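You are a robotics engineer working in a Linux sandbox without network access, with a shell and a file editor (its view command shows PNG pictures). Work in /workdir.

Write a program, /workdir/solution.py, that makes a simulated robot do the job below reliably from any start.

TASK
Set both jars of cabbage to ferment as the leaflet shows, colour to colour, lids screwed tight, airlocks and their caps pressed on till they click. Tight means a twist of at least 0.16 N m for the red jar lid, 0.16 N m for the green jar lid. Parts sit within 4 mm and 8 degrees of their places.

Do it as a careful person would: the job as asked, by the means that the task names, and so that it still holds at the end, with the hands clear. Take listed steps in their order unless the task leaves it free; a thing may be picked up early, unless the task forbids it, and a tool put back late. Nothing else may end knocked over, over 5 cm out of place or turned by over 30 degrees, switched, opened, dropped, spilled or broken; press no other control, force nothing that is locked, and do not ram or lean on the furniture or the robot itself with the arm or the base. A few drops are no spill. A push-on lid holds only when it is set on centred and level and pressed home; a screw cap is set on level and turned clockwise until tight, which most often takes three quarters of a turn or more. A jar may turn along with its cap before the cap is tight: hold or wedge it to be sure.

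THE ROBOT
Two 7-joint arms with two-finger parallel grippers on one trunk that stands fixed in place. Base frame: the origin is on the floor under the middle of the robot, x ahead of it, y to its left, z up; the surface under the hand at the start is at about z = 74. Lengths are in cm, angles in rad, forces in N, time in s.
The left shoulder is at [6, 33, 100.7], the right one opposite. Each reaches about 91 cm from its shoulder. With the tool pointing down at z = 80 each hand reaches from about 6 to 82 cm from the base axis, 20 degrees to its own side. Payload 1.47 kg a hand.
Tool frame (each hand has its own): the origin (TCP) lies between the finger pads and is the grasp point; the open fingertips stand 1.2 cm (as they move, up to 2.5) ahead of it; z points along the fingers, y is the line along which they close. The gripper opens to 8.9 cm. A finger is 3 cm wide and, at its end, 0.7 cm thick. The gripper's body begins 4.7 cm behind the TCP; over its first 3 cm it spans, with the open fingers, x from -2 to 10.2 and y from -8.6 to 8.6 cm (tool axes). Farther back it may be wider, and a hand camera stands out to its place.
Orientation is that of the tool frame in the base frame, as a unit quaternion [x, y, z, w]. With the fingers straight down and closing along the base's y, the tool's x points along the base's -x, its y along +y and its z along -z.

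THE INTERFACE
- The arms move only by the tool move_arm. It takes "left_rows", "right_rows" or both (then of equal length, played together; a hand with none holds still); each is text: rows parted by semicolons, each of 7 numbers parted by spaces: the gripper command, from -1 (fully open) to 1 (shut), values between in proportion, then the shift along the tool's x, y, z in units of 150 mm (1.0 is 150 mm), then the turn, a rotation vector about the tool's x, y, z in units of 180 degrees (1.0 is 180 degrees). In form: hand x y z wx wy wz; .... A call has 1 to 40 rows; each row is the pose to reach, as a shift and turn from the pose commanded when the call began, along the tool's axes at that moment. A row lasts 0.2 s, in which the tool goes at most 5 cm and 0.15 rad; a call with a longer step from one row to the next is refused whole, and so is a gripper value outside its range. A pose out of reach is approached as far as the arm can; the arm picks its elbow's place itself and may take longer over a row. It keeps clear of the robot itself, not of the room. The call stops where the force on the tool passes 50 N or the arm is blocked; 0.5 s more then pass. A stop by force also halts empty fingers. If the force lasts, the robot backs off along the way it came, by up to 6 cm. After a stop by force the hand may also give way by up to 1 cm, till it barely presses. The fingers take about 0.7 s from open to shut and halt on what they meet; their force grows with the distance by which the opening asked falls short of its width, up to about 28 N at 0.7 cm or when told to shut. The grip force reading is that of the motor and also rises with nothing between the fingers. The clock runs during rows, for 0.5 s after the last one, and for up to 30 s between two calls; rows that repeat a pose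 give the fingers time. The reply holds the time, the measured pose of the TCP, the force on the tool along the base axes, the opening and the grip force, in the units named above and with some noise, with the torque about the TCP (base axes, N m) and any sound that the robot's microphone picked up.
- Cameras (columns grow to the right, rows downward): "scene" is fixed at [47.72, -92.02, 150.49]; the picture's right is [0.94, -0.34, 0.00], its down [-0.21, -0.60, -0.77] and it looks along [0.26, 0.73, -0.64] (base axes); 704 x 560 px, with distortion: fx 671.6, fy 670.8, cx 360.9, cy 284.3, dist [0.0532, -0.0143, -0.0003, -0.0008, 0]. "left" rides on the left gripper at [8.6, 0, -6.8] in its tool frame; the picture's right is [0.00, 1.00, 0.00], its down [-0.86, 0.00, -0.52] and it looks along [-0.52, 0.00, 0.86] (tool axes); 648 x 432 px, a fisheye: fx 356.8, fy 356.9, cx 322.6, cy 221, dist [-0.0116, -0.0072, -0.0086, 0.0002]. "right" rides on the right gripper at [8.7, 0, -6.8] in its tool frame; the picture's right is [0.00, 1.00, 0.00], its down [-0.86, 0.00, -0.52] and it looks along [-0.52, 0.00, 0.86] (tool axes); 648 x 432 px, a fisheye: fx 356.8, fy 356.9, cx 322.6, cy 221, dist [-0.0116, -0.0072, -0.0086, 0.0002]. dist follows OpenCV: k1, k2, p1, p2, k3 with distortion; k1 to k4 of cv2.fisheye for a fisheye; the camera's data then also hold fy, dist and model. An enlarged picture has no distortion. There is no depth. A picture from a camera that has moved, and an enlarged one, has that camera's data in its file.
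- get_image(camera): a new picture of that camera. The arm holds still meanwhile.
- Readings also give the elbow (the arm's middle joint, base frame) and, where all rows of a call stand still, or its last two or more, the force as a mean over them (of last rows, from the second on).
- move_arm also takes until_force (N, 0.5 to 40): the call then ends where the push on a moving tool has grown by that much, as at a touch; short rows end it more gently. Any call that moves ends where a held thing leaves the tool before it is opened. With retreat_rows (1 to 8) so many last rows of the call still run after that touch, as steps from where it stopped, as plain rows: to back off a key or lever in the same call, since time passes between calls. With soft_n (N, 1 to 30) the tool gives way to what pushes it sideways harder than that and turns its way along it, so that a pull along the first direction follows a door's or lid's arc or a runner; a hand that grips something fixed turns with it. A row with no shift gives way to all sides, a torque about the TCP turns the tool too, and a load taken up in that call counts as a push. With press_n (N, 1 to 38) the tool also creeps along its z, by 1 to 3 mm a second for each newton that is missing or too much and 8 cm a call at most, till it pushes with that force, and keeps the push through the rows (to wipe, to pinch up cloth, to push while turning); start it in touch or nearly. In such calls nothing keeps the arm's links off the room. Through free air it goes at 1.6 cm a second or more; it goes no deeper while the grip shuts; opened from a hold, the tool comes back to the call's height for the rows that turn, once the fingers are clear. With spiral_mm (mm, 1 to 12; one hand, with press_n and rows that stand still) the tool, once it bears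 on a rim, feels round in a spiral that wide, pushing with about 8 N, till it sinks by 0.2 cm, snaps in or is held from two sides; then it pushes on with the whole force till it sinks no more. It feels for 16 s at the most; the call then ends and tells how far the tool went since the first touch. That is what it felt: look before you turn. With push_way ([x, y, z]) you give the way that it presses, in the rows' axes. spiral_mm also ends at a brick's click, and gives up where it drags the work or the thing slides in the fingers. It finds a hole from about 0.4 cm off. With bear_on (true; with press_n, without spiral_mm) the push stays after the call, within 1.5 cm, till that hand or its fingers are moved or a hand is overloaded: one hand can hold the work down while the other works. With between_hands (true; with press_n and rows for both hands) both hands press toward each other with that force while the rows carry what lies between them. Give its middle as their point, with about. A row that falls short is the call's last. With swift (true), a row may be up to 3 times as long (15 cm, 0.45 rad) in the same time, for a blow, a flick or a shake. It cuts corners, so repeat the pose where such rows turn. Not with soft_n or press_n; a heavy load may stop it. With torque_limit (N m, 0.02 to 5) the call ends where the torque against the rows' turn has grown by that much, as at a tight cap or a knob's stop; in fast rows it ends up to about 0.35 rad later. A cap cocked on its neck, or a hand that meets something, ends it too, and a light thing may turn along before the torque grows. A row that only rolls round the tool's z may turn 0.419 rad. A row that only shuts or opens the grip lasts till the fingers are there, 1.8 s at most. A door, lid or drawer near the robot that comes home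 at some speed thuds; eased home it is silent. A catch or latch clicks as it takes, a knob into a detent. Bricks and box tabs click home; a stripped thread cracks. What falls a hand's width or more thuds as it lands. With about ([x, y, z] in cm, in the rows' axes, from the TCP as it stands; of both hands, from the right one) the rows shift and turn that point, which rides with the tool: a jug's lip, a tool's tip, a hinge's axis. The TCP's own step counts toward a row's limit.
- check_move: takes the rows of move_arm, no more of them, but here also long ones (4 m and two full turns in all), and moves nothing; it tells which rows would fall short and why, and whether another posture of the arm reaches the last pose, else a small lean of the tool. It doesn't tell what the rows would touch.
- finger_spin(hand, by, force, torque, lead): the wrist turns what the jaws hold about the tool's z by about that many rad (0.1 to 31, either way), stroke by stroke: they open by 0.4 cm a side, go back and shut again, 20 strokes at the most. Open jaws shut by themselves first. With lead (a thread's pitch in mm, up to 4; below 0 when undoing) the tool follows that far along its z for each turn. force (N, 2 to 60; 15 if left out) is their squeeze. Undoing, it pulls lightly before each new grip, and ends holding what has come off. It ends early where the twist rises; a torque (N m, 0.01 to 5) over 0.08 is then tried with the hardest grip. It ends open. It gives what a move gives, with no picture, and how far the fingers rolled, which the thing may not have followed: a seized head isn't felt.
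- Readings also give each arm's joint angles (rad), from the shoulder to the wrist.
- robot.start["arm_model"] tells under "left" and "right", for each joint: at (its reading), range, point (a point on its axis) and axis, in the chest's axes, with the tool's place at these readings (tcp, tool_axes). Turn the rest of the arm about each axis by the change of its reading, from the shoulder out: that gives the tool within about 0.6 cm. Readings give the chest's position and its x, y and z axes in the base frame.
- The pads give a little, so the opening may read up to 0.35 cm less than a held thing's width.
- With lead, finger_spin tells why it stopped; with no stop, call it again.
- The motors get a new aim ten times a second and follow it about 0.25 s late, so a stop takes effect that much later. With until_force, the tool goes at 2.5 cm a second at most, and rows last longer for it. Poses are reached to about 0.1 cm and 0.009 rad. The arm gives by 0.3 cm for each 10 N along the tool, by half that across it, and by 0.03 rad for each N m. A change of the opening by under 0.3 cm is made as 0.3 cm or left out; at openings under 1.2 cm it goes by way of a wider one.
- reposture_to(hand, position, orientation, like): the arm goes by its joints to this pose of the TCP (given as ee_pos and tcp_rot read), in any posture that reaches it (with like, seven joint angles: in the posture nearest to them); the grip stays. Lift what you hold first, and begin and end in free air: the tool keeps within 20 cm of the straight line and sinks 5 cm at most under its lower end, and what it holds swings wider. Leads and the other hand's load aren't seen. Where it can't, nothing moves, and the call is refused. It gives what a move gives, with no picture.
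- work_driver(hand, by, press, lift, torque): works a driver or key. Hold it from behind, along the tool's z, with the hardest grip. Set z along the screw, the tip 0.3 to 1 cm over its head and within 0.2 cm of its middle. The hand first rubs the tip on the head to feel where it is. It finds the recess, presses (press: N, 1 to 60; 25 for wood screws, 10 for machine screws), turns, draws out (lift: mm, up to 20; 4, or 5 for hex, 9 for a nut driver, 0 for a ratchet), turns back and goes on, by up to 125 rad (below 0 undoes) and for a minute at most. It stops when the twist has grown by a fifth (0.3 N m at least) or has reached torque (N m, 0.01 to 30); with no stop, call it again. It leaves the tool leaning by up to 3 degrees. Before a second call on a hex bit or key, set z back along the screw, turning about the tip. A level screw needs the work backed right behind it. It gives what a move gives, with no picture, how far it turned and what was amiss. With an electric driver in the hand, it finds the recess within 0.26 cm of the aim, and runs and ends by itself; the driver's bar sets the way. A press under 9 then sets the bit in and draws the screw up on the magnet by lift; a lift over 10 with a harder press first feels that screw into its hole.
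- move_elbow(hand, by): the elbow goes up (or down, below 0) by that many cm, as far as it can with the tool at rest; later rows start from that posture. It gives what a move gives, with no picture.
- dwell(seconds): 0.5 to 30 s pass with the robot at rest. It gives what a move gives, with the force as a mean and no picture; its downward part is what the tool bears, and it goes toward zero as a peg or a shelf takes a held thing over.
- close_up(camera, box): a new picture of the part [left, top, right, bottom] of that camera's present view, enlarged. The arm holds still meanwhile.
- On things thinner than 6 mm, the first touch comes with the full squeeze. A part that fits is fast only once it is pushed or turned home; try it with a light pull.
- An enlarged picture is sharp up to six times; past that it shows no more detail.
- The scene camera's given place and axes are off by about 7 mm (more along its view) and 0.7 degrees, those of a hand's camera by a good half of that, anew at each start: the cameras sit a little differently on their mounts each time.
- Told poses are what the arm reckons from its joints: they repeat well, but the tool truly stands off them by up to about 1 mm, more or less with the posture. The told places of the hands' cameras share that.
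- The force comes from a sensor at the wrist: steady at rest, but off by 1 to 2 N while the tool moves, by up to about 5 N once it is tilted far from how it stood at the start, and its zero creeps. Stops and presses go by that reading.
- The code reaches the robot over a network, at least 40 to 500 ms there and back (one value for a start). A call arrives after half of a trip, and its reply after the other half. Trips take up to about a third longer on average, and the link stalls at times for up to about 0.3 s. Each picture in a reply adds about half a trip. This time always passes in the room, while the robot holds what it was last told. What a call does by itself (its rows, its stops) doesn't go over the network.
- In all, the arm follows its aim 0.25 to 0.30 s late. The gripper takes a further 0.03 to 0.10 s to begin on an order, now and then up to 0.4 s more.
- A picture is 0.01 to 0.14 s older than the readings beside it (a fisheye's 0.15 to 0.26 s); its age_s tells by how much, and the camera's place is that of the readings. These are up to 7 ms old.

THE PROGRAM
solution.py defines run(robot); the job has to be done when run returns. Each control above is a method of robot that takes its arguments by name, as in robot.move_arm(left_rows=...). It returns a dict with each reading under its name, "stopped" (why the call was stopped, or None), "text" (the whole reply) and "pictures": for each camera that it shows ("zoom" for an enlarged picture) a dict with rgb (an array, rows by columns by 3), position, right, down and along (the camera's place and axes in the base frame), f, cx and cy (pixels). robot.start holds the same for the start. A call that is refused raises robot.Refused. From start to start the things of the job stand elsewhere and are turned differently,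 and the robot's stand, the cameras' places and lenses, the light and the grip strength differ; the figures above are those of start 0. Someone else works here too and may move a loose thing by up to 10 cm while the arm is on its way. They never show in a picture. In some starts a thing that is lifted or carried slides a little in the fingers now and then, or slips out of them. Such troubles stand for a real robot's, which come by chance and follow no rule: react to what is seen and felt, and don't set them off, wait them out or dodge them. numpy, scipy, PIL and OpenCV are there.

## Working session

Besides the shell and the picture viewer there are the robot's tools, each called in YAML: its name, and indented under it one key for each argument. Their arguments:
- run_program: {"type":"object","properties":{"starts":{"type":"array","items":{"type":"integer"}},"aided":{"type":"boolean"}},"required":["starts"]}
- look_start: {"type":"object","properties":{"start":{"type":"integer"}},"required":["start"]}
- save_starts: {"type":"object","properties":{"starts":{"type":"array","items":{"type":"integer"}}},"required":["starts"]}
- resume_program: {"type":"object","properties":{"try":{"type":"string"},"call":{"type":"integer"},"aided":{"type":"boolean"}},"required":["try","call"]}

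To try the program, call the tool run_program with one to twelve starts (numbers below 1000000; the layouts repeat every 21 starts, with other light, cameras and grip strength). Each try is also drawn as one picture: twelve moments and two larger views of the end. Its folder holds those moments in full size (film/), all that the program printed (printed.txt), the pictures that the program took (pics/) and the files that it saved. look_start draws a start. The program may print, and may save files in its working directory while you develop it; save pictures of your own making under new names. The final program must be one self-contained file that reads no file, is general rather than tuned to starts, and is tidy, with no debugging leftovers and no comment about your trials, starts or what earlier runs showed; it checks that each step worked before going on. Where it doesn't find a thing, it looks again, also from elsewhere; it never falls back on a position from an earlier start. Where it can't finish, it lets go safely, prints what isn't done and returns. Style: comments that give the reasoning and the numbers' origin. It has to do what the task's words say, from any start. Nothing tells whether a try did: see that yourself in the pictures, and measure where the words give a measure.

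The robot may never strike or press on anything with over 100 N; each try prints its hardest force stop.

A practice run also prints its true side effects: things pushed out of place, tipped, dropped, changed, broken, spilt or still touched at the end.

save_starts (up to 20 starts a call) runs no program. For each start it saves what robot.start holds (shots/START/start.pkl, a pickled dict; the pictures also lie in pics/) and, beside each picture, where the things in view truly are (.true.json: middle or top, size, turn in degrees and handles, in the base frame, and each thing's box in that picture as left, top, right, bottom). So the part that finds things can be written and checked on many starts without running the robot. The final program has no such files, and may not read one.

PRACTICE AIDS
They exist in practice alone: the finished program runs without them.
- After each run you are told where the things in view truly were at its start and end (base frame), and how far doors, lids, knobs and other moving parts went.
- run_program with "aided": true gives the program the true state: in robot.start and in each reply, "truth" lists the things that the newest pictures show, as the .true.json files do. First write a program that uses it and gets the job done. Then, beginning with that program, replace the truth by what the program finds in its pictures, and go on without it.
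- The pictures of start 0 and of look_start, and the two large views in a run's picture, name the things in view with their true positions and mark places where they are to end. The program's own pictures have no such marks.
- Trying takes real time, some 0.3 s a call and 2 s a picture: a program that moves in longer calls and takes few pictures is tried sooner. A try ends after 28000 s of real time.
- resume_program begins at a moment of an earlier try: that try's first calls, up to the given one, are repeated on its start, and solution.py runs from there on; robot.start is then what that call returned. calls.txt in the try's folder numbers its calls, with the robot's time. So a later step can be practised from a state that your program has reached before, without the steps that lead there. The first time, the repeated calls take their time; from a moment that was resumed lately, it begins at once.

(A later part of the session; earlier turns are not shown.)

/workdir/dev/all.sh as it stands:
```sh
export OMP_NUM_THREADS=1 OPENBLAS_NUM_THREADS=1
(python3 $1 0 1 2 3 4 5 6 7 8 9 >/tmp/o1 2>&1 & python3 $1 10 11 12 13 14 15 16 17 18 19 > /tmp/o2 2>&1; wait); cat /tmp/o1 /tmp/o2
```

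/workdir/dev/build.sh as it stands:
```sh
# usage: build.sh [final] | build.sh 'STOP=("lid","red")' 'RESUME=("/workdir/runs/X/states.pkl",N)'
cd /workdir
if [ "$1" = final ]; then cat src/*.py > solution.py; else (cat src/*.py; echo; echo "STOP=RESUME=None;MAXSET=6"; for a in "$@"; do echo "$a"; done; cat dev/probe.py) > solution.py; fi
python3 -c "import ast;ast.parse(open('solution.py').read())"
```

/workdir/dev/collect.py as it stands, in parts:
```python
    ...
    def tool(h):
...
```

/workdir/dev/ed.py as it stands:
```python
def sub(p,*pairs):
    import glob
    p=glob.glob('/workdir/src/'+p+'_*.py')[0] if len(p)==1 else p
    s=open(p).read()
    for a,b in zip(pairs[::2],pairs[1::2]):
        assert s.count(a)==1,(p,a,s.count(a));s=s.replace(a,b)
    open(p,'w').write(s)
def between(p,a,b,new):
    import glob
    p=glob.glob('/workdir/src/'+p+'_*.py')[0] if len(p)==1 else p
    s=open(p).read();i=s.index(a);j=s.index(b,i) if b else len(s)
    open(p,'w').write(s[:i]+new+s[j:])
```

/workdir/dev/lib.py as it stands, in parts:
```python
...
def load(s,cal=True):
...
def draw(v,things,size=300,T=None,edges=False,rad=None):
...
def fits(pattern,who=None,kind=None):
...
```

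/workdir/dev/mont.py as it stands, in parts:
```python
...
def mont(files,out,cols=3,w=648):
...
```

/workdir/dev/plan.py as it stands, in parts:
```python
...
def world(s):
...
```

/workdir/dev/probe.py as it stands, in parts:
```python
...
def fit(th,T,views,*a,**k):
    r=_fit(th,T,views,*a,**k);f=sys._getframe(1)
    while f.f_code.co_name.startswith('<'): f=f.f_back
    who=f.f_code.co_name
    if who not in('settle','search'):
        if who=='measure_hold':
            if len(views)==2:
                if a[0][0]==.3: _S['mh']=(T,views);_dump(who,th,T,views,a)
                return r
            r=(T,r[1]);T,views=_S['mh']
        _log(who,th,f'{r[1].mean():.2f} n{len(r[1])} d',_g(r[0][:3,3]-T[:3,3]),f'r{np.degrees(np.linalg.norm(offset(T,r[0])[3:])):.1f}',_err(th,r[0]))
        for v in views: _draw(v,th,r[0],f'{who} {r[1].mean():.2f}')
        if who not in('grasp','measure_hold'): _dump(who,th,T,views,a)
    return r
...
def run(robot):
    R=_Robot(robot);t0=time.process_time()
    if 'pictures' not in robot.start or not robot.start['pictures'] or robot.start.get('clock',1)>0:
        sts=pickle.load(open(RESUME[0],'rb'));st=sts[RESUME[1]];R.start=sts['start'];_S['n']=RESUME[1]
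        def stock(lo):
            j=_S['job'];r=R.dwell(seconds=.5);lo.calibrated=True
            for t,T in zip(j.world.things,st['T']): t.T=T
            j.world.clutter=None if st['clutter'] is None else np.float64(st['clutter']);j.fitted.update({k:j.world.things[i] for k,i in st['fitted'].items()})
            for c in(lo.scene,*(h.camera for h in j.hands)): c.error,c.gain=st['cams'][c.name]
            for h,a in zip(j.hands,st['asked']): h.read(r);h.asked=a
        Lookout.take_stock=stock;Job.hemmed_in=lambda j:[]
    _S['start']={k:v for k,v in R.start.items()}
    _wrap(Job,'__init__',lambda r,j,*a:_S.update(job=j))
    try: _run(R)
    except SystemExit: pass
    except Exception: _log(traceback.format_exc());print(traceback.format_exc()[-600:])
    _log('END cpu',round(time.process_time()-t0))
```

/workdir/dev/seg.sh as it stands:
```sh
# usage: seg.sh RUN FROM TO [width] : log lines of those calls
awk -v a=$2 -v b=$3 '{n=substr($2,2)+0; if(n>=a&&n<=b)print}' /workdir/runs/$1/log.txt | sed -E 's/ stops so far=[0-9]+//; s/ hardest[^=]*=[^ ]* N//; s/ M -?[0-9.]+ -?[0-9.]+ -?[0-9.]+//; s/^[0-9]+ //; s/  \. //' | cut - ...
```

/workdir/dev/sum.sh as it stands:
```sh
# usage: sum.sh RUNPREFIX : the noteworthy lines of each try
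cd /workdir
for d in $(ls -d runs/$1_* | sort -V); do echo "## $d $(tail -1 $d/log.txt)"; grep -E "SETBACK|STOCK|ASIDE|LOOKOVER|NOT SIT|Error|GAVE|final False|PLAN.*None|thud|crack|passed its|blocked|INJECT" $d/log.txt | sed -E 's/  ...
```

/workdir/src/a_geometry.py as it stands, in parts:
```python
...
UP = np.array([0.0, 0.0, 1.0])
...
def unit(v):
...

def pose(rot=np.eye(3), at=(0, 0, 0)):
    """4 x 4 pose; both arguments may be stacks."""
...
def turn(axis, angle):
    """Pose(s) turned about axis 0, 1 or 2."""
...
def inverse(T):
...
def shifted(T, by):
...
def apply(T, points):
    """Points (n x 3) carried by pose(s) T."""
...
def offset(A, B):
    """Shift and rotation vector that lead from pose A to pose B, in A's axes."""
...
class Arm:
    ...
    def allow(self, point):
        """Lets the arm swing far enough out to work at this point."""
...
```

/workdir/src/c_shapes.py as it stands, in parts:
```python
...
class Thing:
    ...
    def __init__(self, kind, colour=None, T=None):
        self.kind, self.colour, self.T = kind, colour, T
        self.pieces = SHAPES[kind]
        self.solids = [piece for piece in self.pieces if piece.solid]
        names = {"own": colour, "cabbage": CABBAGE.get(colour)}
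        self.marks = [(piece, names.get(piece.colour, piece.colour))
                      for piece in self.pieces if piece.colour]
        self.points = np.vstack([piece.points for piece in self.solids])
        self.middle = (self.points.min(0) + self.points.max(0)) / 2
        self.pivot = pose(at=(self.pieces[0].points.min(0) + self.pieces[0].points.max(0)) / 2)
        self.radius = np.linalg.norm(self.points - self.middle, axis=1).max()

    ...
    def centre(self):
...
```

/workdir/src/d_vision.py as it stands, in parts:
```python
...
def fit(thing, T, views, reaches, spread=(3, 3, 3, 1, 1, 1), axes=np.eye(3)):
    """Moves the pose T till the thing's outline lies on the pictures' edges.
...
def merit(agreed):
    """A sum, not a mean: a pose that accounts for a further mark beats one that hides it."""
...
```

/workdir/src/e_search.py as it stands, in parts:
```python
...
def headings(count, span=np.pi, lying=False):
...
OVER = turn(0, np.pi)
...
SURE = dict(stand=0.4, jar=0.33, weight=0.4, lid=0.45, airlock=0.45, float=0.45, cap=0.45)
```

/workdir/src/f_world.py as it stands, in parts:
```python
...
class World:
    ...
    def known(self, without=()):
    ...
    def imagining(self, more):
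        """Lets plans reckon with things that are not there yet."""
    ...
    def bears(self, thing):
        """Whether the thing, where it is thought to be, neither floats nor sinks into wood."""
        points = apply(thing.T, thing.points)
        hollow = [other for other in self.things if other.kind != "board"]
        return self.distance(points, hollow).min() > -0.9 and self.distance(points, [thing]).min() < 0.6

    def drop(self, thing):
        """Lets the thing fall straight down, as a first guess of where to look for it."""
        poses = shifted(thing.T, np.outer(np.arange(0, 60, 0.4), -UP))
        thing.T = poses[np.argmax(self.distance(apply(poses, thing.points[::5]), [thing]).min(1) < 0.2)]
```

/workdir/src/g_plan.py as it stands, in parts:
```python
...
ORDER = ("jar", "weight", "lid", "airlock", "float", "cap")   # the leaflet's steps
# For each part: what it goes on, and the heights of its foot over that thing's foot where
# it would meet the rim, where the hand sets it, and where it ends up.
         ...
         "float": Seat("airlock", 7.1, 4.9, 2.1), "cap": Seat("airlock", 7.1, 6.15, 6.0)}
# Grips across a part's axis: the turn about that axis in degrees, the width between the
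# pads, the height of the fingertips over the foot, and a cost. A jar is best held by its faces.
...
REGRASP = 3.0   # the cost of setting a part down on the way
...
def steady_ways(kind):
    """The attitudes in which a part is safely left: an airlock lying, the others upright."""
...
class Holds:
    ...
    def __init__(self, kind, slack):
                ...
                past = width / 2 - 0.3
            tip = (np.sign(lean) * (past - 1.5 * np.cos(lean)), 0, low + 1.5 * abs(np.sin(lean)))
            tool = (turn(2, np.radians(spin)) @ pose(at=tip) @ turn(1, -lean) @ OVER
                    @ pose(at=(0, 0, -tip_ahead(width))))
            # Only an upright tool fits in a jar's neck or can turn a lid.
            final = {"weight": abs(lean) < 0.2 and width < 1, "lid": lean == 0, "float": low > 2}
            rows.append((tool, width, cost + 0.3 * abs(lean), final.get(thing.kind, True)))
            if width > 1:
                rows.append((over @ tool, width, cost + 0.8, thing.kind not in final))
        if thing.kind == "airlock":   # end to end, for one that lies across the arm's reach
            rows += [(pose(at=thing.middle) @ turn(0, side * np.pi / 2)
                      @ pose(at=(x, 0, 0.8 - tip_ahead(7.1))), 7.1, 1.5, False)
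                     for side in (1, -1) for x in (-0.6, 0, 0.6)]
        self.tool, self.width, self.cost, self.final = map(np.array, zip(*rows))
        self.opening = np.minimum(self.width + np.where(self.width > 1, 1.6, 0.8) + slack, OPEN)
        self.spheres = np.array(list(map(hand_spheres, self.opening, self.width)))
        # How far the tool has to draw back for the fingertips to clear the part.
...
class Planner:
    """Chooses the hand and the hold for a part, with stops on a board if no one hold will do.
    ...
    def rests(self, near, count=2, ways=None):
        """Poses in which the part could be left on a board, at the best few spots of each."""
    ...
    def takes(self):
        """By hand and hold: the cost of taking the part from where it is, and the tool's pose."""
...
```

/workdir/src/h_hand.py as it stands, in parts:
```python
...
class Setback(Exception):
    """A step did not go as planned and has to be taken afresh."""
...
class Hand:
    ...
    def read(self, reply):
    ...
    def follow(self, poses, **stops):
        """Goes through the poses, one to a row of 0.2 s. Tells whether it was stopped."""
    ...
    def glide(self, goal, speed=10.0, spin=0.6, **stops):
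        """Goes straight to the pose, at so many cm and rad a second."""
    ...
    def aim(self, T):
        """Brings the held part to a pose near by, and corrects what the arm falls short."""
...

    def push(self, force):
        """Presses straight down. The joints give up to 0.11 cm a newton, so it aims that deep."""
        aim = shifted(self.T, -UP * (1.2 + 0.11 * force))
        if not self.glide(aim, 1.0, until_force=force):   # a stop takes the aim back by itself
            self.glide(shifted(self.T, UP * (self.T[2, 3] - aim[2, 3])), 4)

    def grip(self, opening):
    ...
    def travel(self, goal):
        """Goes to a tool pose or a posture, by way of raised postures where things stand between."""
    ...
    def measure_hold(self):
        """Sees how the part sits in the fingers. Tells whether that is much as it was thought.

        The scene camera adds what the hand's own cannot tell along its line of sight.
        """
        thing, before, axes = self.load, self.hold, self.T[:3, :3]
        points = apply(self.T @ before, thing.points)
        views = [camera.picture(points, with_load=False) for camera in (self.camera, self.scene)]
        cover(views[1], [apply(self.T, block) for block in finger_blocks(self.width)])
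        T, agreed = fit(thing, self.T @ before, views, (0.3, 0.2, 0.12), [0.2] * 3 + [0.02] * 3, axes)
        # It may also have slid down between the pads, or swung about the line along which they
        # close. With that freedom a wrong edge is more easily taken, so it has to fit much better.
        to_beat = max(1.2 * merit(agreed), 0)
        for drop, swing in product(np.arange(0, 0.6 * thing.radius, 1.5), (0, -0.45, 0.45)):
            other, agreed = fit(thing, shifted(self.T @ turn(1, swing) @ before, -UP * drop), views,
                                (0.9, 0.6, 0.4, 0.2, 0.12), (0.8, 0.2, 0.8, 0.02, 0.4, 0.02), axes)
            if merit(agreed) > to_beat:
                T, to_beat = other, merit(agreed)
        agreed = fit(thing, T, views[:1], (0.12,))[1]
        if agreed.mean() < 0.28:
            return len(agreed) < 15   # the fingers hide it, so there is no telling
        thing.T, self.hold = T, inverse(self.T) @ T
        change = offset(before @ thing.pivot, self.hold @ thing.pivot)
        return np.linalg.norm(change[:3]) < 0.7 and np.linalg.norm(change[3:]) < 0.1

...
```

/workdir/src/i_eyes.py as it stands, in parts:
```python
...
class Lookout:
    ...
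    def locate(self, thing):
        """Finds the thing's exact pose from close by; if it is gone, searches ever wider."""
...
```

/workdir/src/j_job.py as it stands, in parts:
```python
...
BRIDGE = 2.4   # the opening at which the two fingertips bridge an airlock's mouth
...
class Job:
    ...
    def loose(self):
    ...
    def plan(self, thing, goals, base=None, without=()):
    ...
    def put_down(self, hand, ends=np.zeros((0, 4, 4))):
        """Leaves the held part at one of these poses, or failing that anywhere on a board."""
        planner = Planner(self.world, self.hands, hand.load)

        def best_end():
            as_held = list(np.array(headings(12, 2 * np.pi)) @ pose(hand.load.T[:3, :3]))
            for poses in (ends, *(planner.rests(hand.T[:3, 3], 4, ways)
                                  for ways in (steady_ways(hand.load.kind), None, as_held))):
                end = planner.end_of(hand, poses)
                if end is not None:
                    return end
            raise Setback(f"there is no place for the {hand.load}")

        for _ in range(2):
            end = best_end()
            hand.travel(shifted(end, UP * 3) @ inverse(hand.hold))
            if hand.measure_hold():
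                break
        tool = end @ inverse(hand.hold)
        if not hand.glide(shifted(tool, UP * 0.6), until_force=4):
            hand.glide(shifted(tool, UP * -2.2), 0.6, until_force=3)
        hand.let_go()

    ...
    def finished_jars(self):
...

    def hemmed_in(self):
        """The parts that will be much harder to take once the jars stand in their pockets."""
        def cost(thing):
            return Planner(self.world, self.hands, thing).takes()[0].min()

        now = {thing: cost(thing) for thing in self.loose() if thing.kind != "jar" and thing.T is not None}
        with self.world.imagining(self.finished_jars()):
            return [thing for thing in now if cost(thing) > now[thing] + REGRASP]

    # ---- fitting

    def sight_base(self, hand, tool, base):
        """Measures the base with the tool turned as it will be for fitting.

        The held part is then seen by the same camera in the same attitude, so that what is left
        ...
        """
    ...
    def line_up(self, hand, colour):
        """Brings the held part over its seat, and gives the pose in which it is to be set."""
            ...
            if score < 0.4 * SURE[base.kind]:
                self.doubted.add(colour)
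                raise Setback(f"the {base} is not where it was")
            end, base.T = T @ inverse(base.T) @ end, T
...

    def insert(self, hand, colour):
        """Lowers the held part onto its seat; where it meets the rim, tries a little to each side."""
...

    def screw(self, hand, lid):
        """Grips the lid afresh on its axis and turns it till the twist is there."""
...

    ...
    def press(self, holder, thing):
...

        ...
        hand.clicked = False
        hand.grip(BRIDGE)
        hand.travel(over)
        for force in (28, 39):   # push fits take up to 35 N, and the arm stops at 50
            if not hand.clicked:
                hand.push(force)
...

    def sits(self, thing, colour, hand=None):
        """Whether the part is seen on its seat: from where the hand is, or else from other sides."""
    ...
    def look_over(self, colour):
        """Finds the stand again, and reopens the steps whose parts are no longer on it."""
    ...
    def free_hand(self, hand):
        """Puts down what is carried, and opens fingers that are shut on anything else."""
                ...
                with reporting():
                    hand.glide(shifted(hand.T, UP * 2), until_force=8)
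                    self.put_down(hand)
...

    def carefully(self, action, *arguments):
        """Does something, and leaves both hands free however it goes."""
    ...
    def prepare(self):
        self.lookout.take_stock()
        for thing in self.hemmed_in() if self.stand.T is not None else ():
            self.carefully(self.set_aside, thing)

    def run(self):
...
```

```bash
cd /workdir; bash dev/seg.sh 018_start44 153 161; echo; bash dev/seg.sh 018_start44 276 300 170; echo; bash dev/seg.sh 018_start37 286 336; echo; grep -v '  \. ' runs/018_start45/log.txt | sed -n '/STEP airlock green/,/STEP float/p' | cut -c1-130
```

```text
c153 r move 56.57 -31.22 80.82 F -0.5 0.2 -0.8 w 1.6
c153 ==== STEP weight green
c154 r repo 58.23 -34.02 85.65 F -0.4 0.1 -0.3 w 1.6
c156 r repo 59.01 -26.04 88.28 F -0.9 -0.3 -0.6 w 1.6
c157 locate weight 0.56 d -0.5 1.3 -0.3 at 54.2 -25.1 77.1 t0 err 0.09 0.09 0.05 t0
c157 PLAN weight right tilt 0 hold 0 w0.8 open 1.6 final True cost 0.0
c158 r repo 54.23 -25.10 83.70 F -0.7 -0.4 -0.5 w 1.6
c159 grasp weight 0.57 n63 d 0.02 0.00 -0.08 r0.1 at 54.2 -25.1 77.1 t0 err 0.12 0.09 -0.03 t0
c160 r move 54.26 -25.11 81.19 F -0.7 0.1 0.5 w 1.6 un=6 stopped=FORCE
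c161 r move 54.21 -25.13 84.29 F -0.8 -0.2 -0.8 w 1.6
c161 SETBACK the fingers did not get hold of the weight
c161 ==== STEP weight green

c277 l move 65.27 8.15 98.92 F -1.8 -1.9 0.3 w 3.2
c278 l move 65.08 7.74 99.24 F -1.5 -2.1 0.5 w 3.2
c279 sight_base red lid 0.96 n110 d -0.04 0.22 -0.09 r4.0 at 62.5 2.6 88.7 t0 err 0.10 0.25 -0.07 t0
c281 measure_hold red airlock 0.75 n30 d 0.02 0.16 -0.23 r0.6 at 64.5 6.5 99.2 t1 err 0.01 0.22 -0.15 t0
c282 l move 63.13 3.84 94.51 F -1.9 -2.5 0.6 w 3.2
c283 l move 63.13 3.79 94.10 F -1.7 -2.2 0.6 w 3.2
c284 l move 63.18 3.81 92.61 F -1.9 -2.7 1.8 w 3.2 un=3 stopped=FORCE
c285 l move 63.21 3.79 92.60 F -2.9 -2.6 3.1 w 3.2 un=22 stopped=FORCE
c286 l move 63.23 3.83 92.51 F -1.4 -2.5 0.5 w 4.76
c287 l move 64.08 5.58 91.94 F -1.7 -2.7 0.7 w 4.76
c288 l move 64.11 5.61 91.96 F -1.6 -2.1 0.4 w 2.64 stopped= the held thing left the tool; the commanded pos
c289 l repo 64.15 5.67 92.01 F -1.6 -2.2 1.2 w 2.4 stopped= the held thing left the tool; the commanded pos dq=0.18 -0.31 -0.83 -0.10 0.92 0.29 0.26
c290 l repo 64.13 5.64 91.99 F -1.3 -1.6 1.0 w 2.4
c290 SETBACK the left arm met something
c290 ==== STEP airlock red
c291 l repo 62.84 17.88 115.32 F -1.0 -0.2 0.3 w 2.4
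c292 l repo 66.13 12.38 100.43 F -0.4 -0.1 0.5 w 2.4
c294 l repo 57.52 4.03 104.51 F 0.3 1.1 0.2 w 2.4
c295 sits red airlock 0.53 n77 d 0.03 -0.04 0.06 r2.6 at 62.5 2.6 92.6 t0 err 0.12 0.21 -0.10 t0
c295 PLAN red airlock left tilt 0 hold 0 w3.2 open 4.8 final True cost 0.0
c296 l move 57.56 4.03 104.60 F 0.4 0.9 0.3 w 4.8
c297 l repo 62.51 2.58 101.04 F -0.4 0.0 -0.1 w 4.8
c298 grasp red airlock 0.52 n36 d -0.06 -0.04 0.06 r0.3 at 62.4 2.6 92.6 t0 err 0.05 0.16 -0.10 t0
c299 l move 62.51 2.59 94.13 F -0.3 0.2 0.0 w 4.8 un=6
c300 l move 62.49 2.57 94.16 F -0.9 -0.6 0.5 w 3.2

c286 sight_base red lid 0.86 n136 d 0.01 0.01 0.04 r0.7 at 65.8 5.5 88.9 t0 err 0.05 -0.12 0.06 t0
c288 measure_hold red airlock 0.86 n24 d -0.08 -0.15 0.05 r2.4 at 61.8 11.4 96.5 t2 err 0.96 1.13 -0.71 t32
c289 l move 64.32 3.85 97.08 F 0.5 -0.2 -0.1 w 3.14
c290 l move 64.34 4.06 96.82 F 0.5 -0.1 -0.1 w 3.14
c291 l move 64.32 3.91 96.69 F 0.5 -0.1 -0.1 w 3.14
c292 l move 64.40 3.95 94.89 F 0.6 0.0 -0.1 w 3.14 un=3
c293 l move 64.49 3.89 94.43 F 0.4 -0.2 0.0 w 3.07 un=22 stopped=FORCE
c294 l move 64.41 3.95 94.45 F 0.7 -0.1 -0.2 w 4.79
c295 l move 62.83 1.96 98.69 F 0.5 -0.1 -0.3 w 4.79
c296 l move 62.83 1.97 98.65 F 0.6 0.0 -0.1 w 2.41
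c297 l repo 62.87 1.95 104.50 F 0.6 0.3 0.1 w 2.41
c298 l repo 65.77 5.55 98.96 F 0.3 -0.2 0.5 w 2.41
c299 l move 65.87 5.52 94.65 F 0.1 -0.1 0.3 w 2.41 un=28
c300 l move 65.86 5.53 94.67 F 0.1 -0.1 0.2 w 2.41
c301 l move 65.79 5.55 98.84 F 0.5 -0.1 -0.1 w 2.41
c302 l move 65.80 5.52 93.39 F 0.3 0.0 0.3 w 2.41 un=39
c303 l move 65.81 5.52 93.43 F 0.4 -0.1 0.2 w 2.41
c304 l move 65.72 5.57 98.90 F 0.3 -0.1 0.1 w 2.41
c305 l move 65.72 5.56 98.91 F 0.2 0.0 0.1 w 4.39
c306 l move 65.72 5.56 101.92 F 0.3 -0.3 -0.2 w 4.39
c306 SETBACK the red airlock did not click
c306 ==== STEP airlock red
c307 l move 65.82 8.17 105.65 F -0.1 0.0 0.1 w 4.39
c309 l repo 60.80 -1.75 102.86 F 0.7 0.2 -0.2 w 4.39
c310 sits red airlock 0.06 n77 d -0.11 0.02 -0.00 r0.4 at 65.6 5.5 92.5 t0 err 8.53 5.19 15.94 t109
c311 l repo 56.48 5.52 102.36 F 0.0 -0.2 -0.3 w 4.39
c313 l repo 53.58 2.38 97.53 F 0.2 0.5 -0.5 w 4.39
c314 sits red airlock 0.10 n83 d -0.14 -0.24 -0.19 r1.7 at 65.7 5.2 92.4 t1 err 8.56 4.90 15.75 t109
c314 NOT SITTING red airlock
c315 l repo 63.72 3.36 105.37 F 0.4 0.0 0.2 w 4.39
c317 l repo 64.98 12.31 103.88 F 0.0 -0.1 0.2 w 4.39
c318 locate red airlock 0.22 d 0.4 -1.1 0.7 at 66.2 4.4 92.9 t12 err 9.15 4.09 16.29 t109
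c319 l repo 55.55 2.81 91.75 F -0.1 -0.1 0.1 w 4.39
c320 l repo 55.57 2.77 89.80 F 0.1 -0.3 0.3 w 4.39
c322 l repo 52.29 -6.37 87.33 F 0.9 -0.1 0.2 w 4.39
c323 locate red airlock 0.85 d -0.0 -0.1 -0.0 at 57.2 0.1 76.6 t109 err 0.07 -0.19 -0.03 t109
c323 PLAN red airlock left tilt 34 hold -75 w3.2 open 4.8 final True cost 0.8
c324 l move 52.26 -6.35 87.33 F 0.8 0.1 -0.2 w 4.79
c325 l repo 52.75 -1.50 82.29 F 0.3 0.0 -0.2 w 4.79
c326 grasp red airlock 0.89 n54 d 0.01 -0.02 0.00 r0.1 at 57.2 0.1 76.6 t109 err 0.07 -0.19 -0.03 t109
c327 l move 55.56 -0.47 77.59 F 0.2 -0.3 -0.1 w 4.79 un=6
c328 l move 55.56 -0.49 77.60 F 0.4 -0.2 0.0 w 3.07
c329 l move 55.55 -0.49 80.55 F 0.4 -0.2 -0.6 w 3.07
c330 l repo 55.53 -0.55 100.66 F 0.2 -0.2 -0.5 w 3.07
c331 l repo 64.22 8.92 97.74 F -0.3 1.1 -0.6 w 3.07
c332 l repo 64.13 8.91 95.70 F -0.1 1.4 -0.7 w 3.07
c334 l move 68.18 4.86 95.68 F -0.3 1.3 -0.7 w 3.07
c335 sight_base red lid 0.96 n108 d 0.07 0.09 0.00 r5.8 at 65.8 5.6 88.8 t0 err 0.12 -0.12 0.02 t0

631 c286 ==== STEP airlock green
643 c292 locate green airlock 0.90 d 0.1 -0.0 -0.0 at 80.5 -3.2 75.6 t90 err 0.17 0.16 -0.00 t90
643 c292 PLAN green airlock None
643 c292 SETBACK there is no way to take the green airlock
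643 c292 ==== STEP airlock green
652 c298 locate green airlock 0.83 d 0.1 0.1 0.0 at 80.6 -3.1 75.6 t90 err 0.25 0.29 -0.00 t90
652 c298 PLAN green airlock right tilt 45 hold 135 w3.2 open 4.8 final False cost 6.3
657 c302 grasp green airlock 0.92 n55 d -0.01 -0.10 -0.04 r0.2 at 80.5 -3.2 75.5 t90 err 0.24 0.19 -0.05 t90
668 c309 measure_hold green airlock 0.81 n38 d 0.11 -0.19 -0.04 r0.5 at 59.0 -21.8 80.2 t90 err 0.22 0.10 -0.03 t90
676 c313 ==== STEP airlock green
679 c317 locate green airlock 0.82 d 0.3 -0.0 0.0 at 59.2 -21.6 77.2 t90 err 0.15 0.08 -0.00 t90
679 c317 PLAN green airlock right tilt 45 hold 45 w3.2 open 4.8 final True cost 0.5
683 c320 grasp green airlock 0.70 n34 d 0.06 -0.07 -0.00 r0.4 at 59.2 -21.7 77.2 t90 err 0.21 0.01 0.02 t90
698 c327 sight_base green lid 0.85 n149 d -0.01 0.10 0.05 r3.1 at 68.4 -5.0 88.9 t0 err 0.24 0.10 0.07 t0
698 c329 measure_hold green airlock 0.99 n22 d 0.20 -0.08 -0.08 r1.3 at 58.5 -5.0 94.3 t1 err 0.14 0.17 0.11 t1
730 c343 sits green airlock 0.68 n36 d -0.08 -0.04 0.05 r5.8 at 68.4 -5.0 92.6 t0 err 0.08 0.07 -0.01 t0
730 c343 ==== STEP float red
```

```bash
cd /workdir; cat > /tmp/t.py <<'E'
exec(open('/workdir/dev/lib.py').read())
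ims=[]
for d in fits('018_start37','measure_hold','airlock'):
    if d['n'] in (288,337): ims+=[draw(v,d['thing'],360,rad=6,edges=True) for v in d['views']];print(d['n'],d['true'])
mont(ims,'/tmp/a.png',4,360)
E
python3 /tmp/t.py; bash dev/seg.sh 018_start37 272 285
```

```text
288 {'name': 'red airlock', 'centre': [60.8, 10.3, 97.2], 'size': [3.2, 3.2, 7.1], 'yaw': -140.0, 'tilt': 32, 'foot_top_z': [93.2, 101.2]}
337 {'name': 'red airlock', 'centre': [67.8, 3.4, 94.3], 'size': [3.2, 3.2, 7.1], 'yaw': 1.0, 'tilt': 0, 'foot_top_z': [90.7, 97.9]}
c272 l move 51.64 24.85 78.74 F 0.0 0.6 0.3 w 4.79 un=6
c273 l move 51.61 24.83 78.82 F -0.1 0.3 0.2 w 3.14
c274 l move 51.63 24.94 81.79 F -0.1 0.3 0.0 w 3.14
c275 l repo 52.89 27.10 92.13 F 0.1 0.3 0.0 w 3.14
c276 l repo 56.83 0.15 98.09 F 1.0 0.7 -0.6 w 3.14
c278 l move 57.00 10.15 96.18 F 1.0 0.6 -0.6 w 3.14
c279 sight_base red lid 0.80 n144 d 0.16 -0.05 -0.00 r2.5 at 65.7 5.5 88.8 t0 err 0.05 -0.12 0.02 t0
c281 measure_hold red airlock 0.70 n23 d 1.66 3.05 0.87 r31.8 at 58.5 12.9 94.8 t32 err 0.84 1.44 0.13 t0
c282 l repo 55.09 6.39 100.60 F 1.2 0.5 -0.4 w 3.14
c283 l repo 62.44 0.01 99.25 F 0.6 0.1 -0.2 w 3.14
c285 l move 60.44 9.96 99.27 F 0.6 0.0 -0.2 w 3.14
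```

View /tmp/a.png

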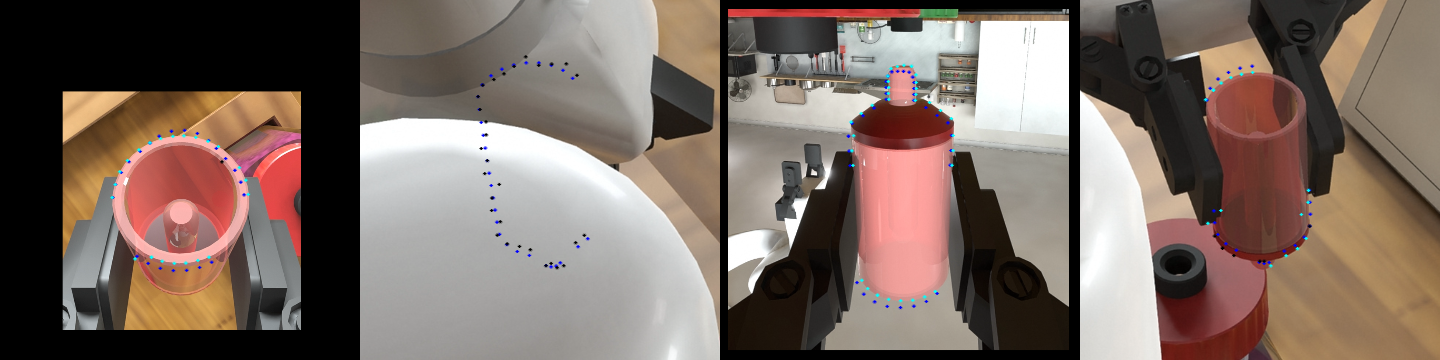

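```bash
cd /workdir; cat > /tmp/t.py <<'E'
exec(open('/workdir/dev/lib.py').read())
rows=[]
for pat in sys.argv[1:]:
  for d in fits(pat,'measure_hold'):
    if len(d['views'])!=2 or not d['true']: continue
    th=d['thing'];V=d['views'];tool=V[0].carrier;before=inverse(tool)@d['T'];axes=tool[:3,:3]
    def rec(T):
        a=[fit(th,T,[v],(.12,))[1] for v in V]
        return (np.linalg.norm(apply(T,[th.middle])[0]-d['true']['centre']),merit(a[0]),merit(a[1]),a[0].mean(),len(a[0]),np.degrees(np.linalg.norm(offset(d['T'],T)[3:])),np.linalg.norm(apply(T,[th.middle])[0]-th.centre))
    c=[rec(fit(th,d['T'],V,(0.3,0.2,0.12),[0.2]*3+[0.02]*3,axes)[0])]
    for drop,swing in product(np.arange(0,0.6*th.radius,1.5),(0,-.45,.45)):
        c.append(rec(fit(th,shifted(tool@turn(1,swing)@before,-UP*drop),V,(0.9,0.6,0.4,0.2,0.12),(0.8,0.2,0.8,0.02,0.4,0.02),axes)[0]))
    rows.append((d['run'],d['n'],th.kind,np.array(c)))
pickle.dump(rows,open(f'/tmp/mh{sys.argv[1][:3]}.pkl','wb'))
E
export OMP_NUM_THREADS=1; python3 /tmp/t.py '017*' & python3 /tmp/t.py '018*'; wait
cat > /tmp/u.py <<'E'
import pickle,numpy as np,glob
np.set_printoptions(precision=2,suppress=True,linewidth=170)
R=sum([pickle.load(open(f,'rb')) for f in glob.glob('/tmp/mh0*.pkl')],[]);print(len(R))
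for r,n,k,c in R:
    m=np.maximum(c[:,1:3],0).sum(1);b=1+np.argmax(m[1:])
    if c[0,0]>.38 or (m[b]>1.1*m[0] and c[b,0]>.3): print(r,n,k,c[0],c[b],'ratio %.2f'%(m[b]/max(m[0],.1)),'best %.2f'%c[:,0].min())
E
python3 /tmp/u.py
```

```text
329
018_start27 48 jar [  0.07  -2.93 -11.28   0.2   63.     0.75   0.15] [  1.05   7.37 -10.62   0.37  64.    26.54   1.12] ratio 73.71 best 0.07
018_start27 54 jar [  0.21   4.87 -12.57   0.33  62.     1.06   0.25] [  1.03   9.38 -11.05   0.39  65.    25.97   1.19] ratio 1.93 best 0.21
018_start29 48 jar [  0.12   3.02 -21.62   0.3   63.     0.84   0.08] [  1.19   7.41 -22.92   0.37  63.    27.34   1.18] ratio 2.45 best 0.12
018_start29 243 airlock [ 0.65 -3.02 -2.76  0.11 22.    0.39  0.12] [ 0.16 12.56  5.12  0.99 17.    0.25  0.68] ratio 176.85 best 0.08
018_start37 69 jar [ 0.74 10.93 -2.1   0.39 78.    0.99  0.18] [ 0.3  15.17  7.83  0.44 81.    1.8   0.66] ratio 2.11 best 0.30
018_start37 288 airlock [ 1.65 14.55 -8.    0.86 24.    2.34  0.06] [ 0.14 13.31 -8.5   0.83 23.   31.78  1.7 ] ratio 0.92 best 0.11
018_start41 66 jar [  0.41  10.75  -8.54   0.34 124.     1.6    0.25] [  0.21  41.02  -8.19   0.58 125.     0.76   0.45] ratio 3.82 best 0.20
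018_start41 326 cap [ 0.78  9.17 -1.86  0.6  26.    1.29  0.24] [ 0.07 17.11  1.62  0.93 25.    4.98  0.83] ratio 2.04 best 0.07
018_start44 48 jar [  0.67  13.56 -14.84   0.36 122.     0.71   0.16] [  0.28  42.07 -15.79   0.59 124.     1.32   0.39] ratio 3.10 best 0.26
018_start44 146 weight [ 0.27  0.71 -2.77  0.31 12.    0.18  0.08] [ 0.36  3.99 -2.55  0.48 17.    6.37  0.35] ratio 5.62 best 0.27
018_start44 149 weight [ 0.37  2.91 -2.96  0.44 15.    0.81  0.08] [ 1.52  6.18 -1.96  0.66 15.   25.24  1.87] ratio 2.12 best 0.37
018_start49 48 jar [  0.09  11.48 -19.     0.43  65.     0.64   0.1 ] [  0.92  18.1  -30.38   0.52  66.    22.75   0.98] ratio 1.58 best 0.06
017_start27 48 jar [  0.23   4.82 -11.25   0.33  62.     1.12   0.14] [ 1.28 11.29 -9.42  0.42 65.   27.94  1.26] ratio 2.34 best 0.23
017_start27 55 jar [  1.14  18.82 -10.18   0.55  62.     0.57   0.11] [ 1.66 23.46 -8.5   0.63 62.   24.4   1.  ] ratio 1.25 best 0.16
017_start27 60 jar [ 1.74 16.26 -6.15  0.5  64.    0.84  0.06] [ 2.5  15.82  8.08  0.51 62.    7.85  0.76] ratio 1.47 best 0.85
017_start27 63 jar [ 2.32 13.37  3.39  0.47 62.    1.27  0.21] [ 1.94 20.54  1.83  0.59 60.    2.43  0.66] ratio 1.33 best 1.32
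017_start29 49 jar [  0.14   1.94 -21.04   0.28  60.     0.8    0.19] [  1.14   8.72 -21.78   0.39  63.    26.28   1.01] ratio 4.51 best 0.14
017_start31 70 jar [  0.13  11.5  -13.68   0.43  63.     0.8    0.19] [  0.99  14.76 -22.08   0.49  61.    27.97   0.95] ratio 1.28 best 0.13
017_start35 48 jar [  1.05 -10.77  -4.2    0.08  62.     0.24   0.11] [ 0.14 11.11 18.05  0.42 67.    1.18  0.97] ratio 291.62 best 0.12
017_start36 96 jar [ 1.18  3.25 -6.34  0.28 95.    0.31  0.2 ] [  0.24  52.54  13.59   0.75 106.     0.22   0.92] ratio 20.36 best 0.24
```

```bash
cd /workdir; cat > /tmp/e.py <<'E'
exec(open('/workdir/dev/ed.py').read())
between('h','''        T, agreed = fit(thing, self.T @ before, views, (0.3, 0.2, 0.12)''','''        thing.T, self.hold = T, inverse''','''
        def worth(T):
            """A picture in which the arm hides the part has no say. Seen end on, a part
            that has swung looks much like one that has not, so a swing must show plainly."""
            seen = [fit(thing, T, [view], (0.12,))[1] for view in views]
            swing = np.linalg.norm(offset(thing.T, T)[3:])
            return sum(max(merit(agreed), 0) for agreed in seen) - 0.6 * swing * len(seen[0])

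        T = fit(thing, thing.T, views, (0.3, 0.2, 0.12), [0.2] * 3 + [0.02] * 3, axes)[0]
        # It may also have slid down between the pads, or swung about the line along which they
        # close. With that freedom a wrong edge is more easily taken, so it has to fit much better.
        other = max((fit(thing, shifted(self.T @ turn(1, swing) @ before, -UP * drop), views,
                         (0.9, 0.6, 0.4, 0.2, 0.12), (0.8, 0.2, 0.8, 0.02, 0.2, 0.02), axes)[0]
                     for drop in np.arange(0, 0.6 * thing.radius, 1.2) for swing in (0, -0.45, 0.45)),
                    key=worth)
        if worth(other) > 1.2 * worth(T) + 1:
            T = other
        agreed = fit(thing, T, views[:1], (0.12,))[1]
        if agreed.mean() < 0.5 * SURE[thing.kind]:
            return len(agreed) < 15   # the fingers hide it, so there is no telling
''')
sub('h','''        points = apply(self.T @ before, thing.points)
''','''        points = apply(thing.T, thing.points)
''')
sub('c','''self.kind, self.colour, self.T = kind, colour, T
''','''self.kind, self.colour, self.T = kind, colour, T
        self.fell = False
''')
sub('f','''        poses = shifted(thing.T, np.outer(np.arange(0, 60, 0.4), -UP))
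''','''        thing.fell = True
        poses = shifted(thing.T, np.outer(np.arange(0, 60, 0.4), -UP))
''')
between('g','# For each part: what it goes on','# Grips across','''# For each part: what it goes on; the heights of its foot over that thing's foot where it would
# meet the rim, where the hand sets it, and where it ends up; the force that counts as a touch,
# and the most that one side of the part bears before it swings between the pads.
Seat = namedtuple("Seat", "base rim set home touch firm")
SEATS = {"jar": Seat("stand", 3.2, 1.2, 1.2, 7, 9),
         "weight": Seat("jar", 13.7, 10.3, 10.3, 3, 3),
         "lid": Seat("jar", 13.7, 12.7, 12.3, 3, 4),
         "airlock": Seat("lid", 2.6, 1.65, 1.5, 3, 5),
         "float": Seat("airlock", 7.1, 4.9, 2.1, 3, 3),
         "cap": Seat("airlock", 7.1, 6.15, 6.0, 3, 8)}
''')
sub('g','cost + 0.8, thing.kind not in final))','cost + 0.8, thing.kind in ("jar", "airlock")))')
sub('h','''    def push(self, force):''','''    def stir(self):
        """Goes once round a small circle, leaning lightly on what the held part has met."""
        ring = [0.13 * R[:3, 0] for R in headings(10, 2 * np.pi)]
        self.follow(shifted(self.T, np.array([*ring, ring[0], 0 * UP]) - 0.25 * UP))

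    def push(self, force):''')
between('j','    def insert(self, hand, colour):','    def screw(self','''    def lower(self, hand, end):
        """Lowers the held part from over the rim. Tells whether it went down to its seat."""
        thing, seat = hand.load, SEATS[hand.load.kind]
        depth = seat.rim - seat.set
        hand.aim(shifted(end, UP * (depth + 0.4)))
        # The fingers do not fit in the airlock, so the float is let fall from half way in.
        deep = shifted(end, UP * (0 if thing.kind == "float" else -1.6)) @ inverse(hand.hold)
        touched = hand.glide(deep, 0.5, until_force=seat.touch)
        if thing.T[2, 3] > end[2, 3] + depth / 2:
            hand.stir()
            touched = hand.glide(deep, 0.5, until_force=seat.firm)
        if not touched and thing.kind != "float":
            raise Setback(f"the {thing} missed its seat")
        short = thing.T[2, 3] - end[2, 3]
        if short > depth / 2:
            hand.glide(shifted(hand.T, UP * (depth + 0.4 - short)), 4)
        return short <= depth / 2

    def insert(self, hand, colour):
        """Sets the held part on its seat; where it meets the rim, tries a little to each side."""
        thing = hand.load
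        hand.clicked = False
        self.doubted.add(colour)   # till the part is on
        for reach, count in ((0, 0), (0.25, 5), (0.45, 7)):   # a try finds a seat from 0.2 cm off
            end = self.line_up(hand, colour)
            for aside in [np.zeros(3)] + [reach * R[:3, 0] for R in headings(count, 2 * np.pi)]:
                if self.lower(hand, shifted(end, aside)):
                    self.doubted.discard(colour)
                    return
        if thing.fell and thing.kind in ("float", "cap"):   # these look much the same upside down
            hand.hold = hand.hold @ thing.pivot @ OVER @ inverse(thing.pivot)
        raise Setback(f"the {thing} does not go onto its seat")

''')
sub('j','''                self.doubted.add(colour)
                raise Setback(f"the {base} is not where it was")''','''                raise Setback(f"the {base} is not where it was")''',
'''        hand.grip(BRIDGE)
        hand.travel(over)
''','''        hand.travel(over)
        hand.grip(BRIDGE)
''','''            for poses in (ends, *(planner.rests(hand.T[:3, 3], 4, ways)
                                  for ways in (steady_ways(hand.load.kind), None, as_held))):
''','''            steady, *others = (planner.rests(hand.T[:3, 3], 4, ways)
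                               for ways in (steady_ways(hand.load.kind), None, as_held))
            for poses in (ends, steady, (hand.move.grasp @ inverse(hand.move.hold))[None], *others):
''','''or failing that anywhere on a board."""''','''failing that on a board or where it was."""''',
'''                    hand.glide(shifted(hand.T, UP * 2), until_force=8)''','''                    hand.glide(shifted(hand.T, UP * 4), until_force=8)''')
sub('/workdir/dev/probe.py',"if who not in('settle','search'):","if who not in('settle','search','worth'):")
E
python3 /tmp/e.py && bash dev/build.sh; sed -i 's#/un=\[37\]( |$)/{n++}#/un=[34578]( |$)/{n++}#; s/n>1/n>2/g' dev/sum.sh
cat > dev/plan2.py <<'E'
exec(open('dev/plan.py').read().split("if __name__")[0])
rng=np.random.default_rng(0)
for s in map(int,sys.argv[1:]):
    d=pickle.load(open(f'data/{s}.pkl','rb'))
    W,hands=world(s);j=Job.__new__(Job);j.world,j.hands,j.stand,j.fitted=W,hands,W.things[0],{}
    for t in j.loose():
        for h in hands: h.arm.allow(t.centre)
    hem=j.hemmed_in();row=[f'hem:{t}' for t in hem]
    for th in j.loose():
        T0=th.T;c=[]
        with W.imagining([] if th in hem or th.kind=='jar' else j.finished_jars()):
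            for k in range(6):
                th.T=pose(at=th.centre*0+T0[:3,3]+rng.normal(0,.2,3)*(1,1,0))@turn(2,rng.normal(0,.04))@pose(T0[:3,:3])
                for n,sk in enumerate((0,.3,.6)):
                    v=Planner(W,hands,th,sk).takes()[0].min()
                    if np.isfinite(v): break
                c.append('~'*n+f'{v:.0f}')
        th.T=T0
        if any('~' in x or float(x)>4 for x in c): row.append(f'{th}@{th.centre[:2].round()}: '+' '.join(c)+';')
    print(s,*row)
E
bash dev/all.sh dev/plan2.py
```

```text
0 hem:red lid green airlock@[ 89. -54.]: ~~inf ~~inf ~~inf ~~inf ~~inf ~~inf;
1
2
3 green airlock@[80. -3.]: 1 1 ~~inf ~~inf 1 ~~inf;
4
5
6
7
8 red airlock@[46. 34.]: 1 1 1 1 ~1 1;
9
10
11 green jar@[ 72. -63.]: 13 12 12 12 7 12;
12
13
14
15
16
17 hem:green airlock weight@[77. 11.]: ~0 ~0 ~0 ~0 ~0 ~0;
18
19 hem:green airlock
```

```bash
cd /workdir; cat > /tmp/e.py <<'E'
exec(open('/workdir/dev/ed.py').read())
between('j','    def hemmed_in(self):','    # ---- fitting','''    def hemmed_in(self, thing):
        """Whether the part will be much harder to take once the jars stand in their pockets."""
        planner = Planner(self.world, self.hands, thing)
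        jars = self.finished_jars()
        for part in jars:   # 1 cm nearer, for what the survey may be off
            part.T = shifted(part.T, unit((thing.centre - part.centre) * (1 - UP)))
        with self.world.imagining(jars):
            later = planner.takes()[0].min()
        return later > planner.takes()[0].min() + REGRASP

''')
sub('j','''        for thing in self.hemmed_in() if self.stand.T is not None else ():
            self.carefully(self.set_aside, thing)
''','''        for thing in self.world.known() if self.stand.T is not None else ():
            if thing.kind in ORDER[1:] and self.hemmed_in(thing):
                self.carefully(self.set_aside, thing)
''')
sub('/workdir/dev/probe.py','Job.hemmed_in=lambda j:[]','Job.hemmed_in=lambda j,t:False')
sub('/workdir/dev/plan2.py',"hem=j.hemmed_in()","hem=[t for t in j.loose() if t.kind!='jar' and j.hemmed_in(t)]","        th.T=T0\n        if any","        th.T=T0\n        if any","' '.join(c)+';')\n","' '.join(c)+';')\n        th.T=None\n")
E
python3 /tmp/e.py && bash dev/build.sh; bash dev/all.sh dev/plan2.py
```

```text
0 hem:red lid green airlock@[ 89. -54.]: 2 ~2 2 2 2 ~2;
1
2
3 hem:green airlock
4
5
6
7
8 red airlock@[46. 34.]: 1 1 1 1 ~1 1;
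9
10
11 green jar@[ 72. -63.]: 13 12 12 12 7 12;
12
13
14
15
16
17 hem:green airlock weight@[77. 11.]: ~0 ~0 ~0 ~0 ~0 ~0;
18
19 hem:green airlock
```

```bash
cd /workdir; cat > /tmp/e.py <<'E'
exec(open('/workdir/dev/ed.py').read())
between('j','    def look_over(self, colour):','    def free_hand(','''    def look_over(self, colour):
        """If a jar's top part is not where it was: finds the stand again, and reopens the
        steps whose parts are no longer on it."""
        self.doubted.discard(colour)
        steps = [(kind, colour) for kind in reversed(ORDER) if (kind, colour) in self.fitted]
        if steps and self.sits(self.fitted[steps[0]], colour):
            return
        before = self.stand.T
        try:
            self.lookout.locate(self.stand)
        except Setback:
            self.stand.T = before   # its dots may just be hidden; the parts on it will tell
        for thing in self.fitted.values():
            thing.T = self.stand.T @ inverse(before) @ thing.T
        for step in steps:
            if self.sits(self.fitted[step], colour):
                return
            del self.fitted[step]

''')
E
python3 /tmp/e.py && bash dev/build.sh; cp -r src backup/src_020
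```

```text
(no output)
```

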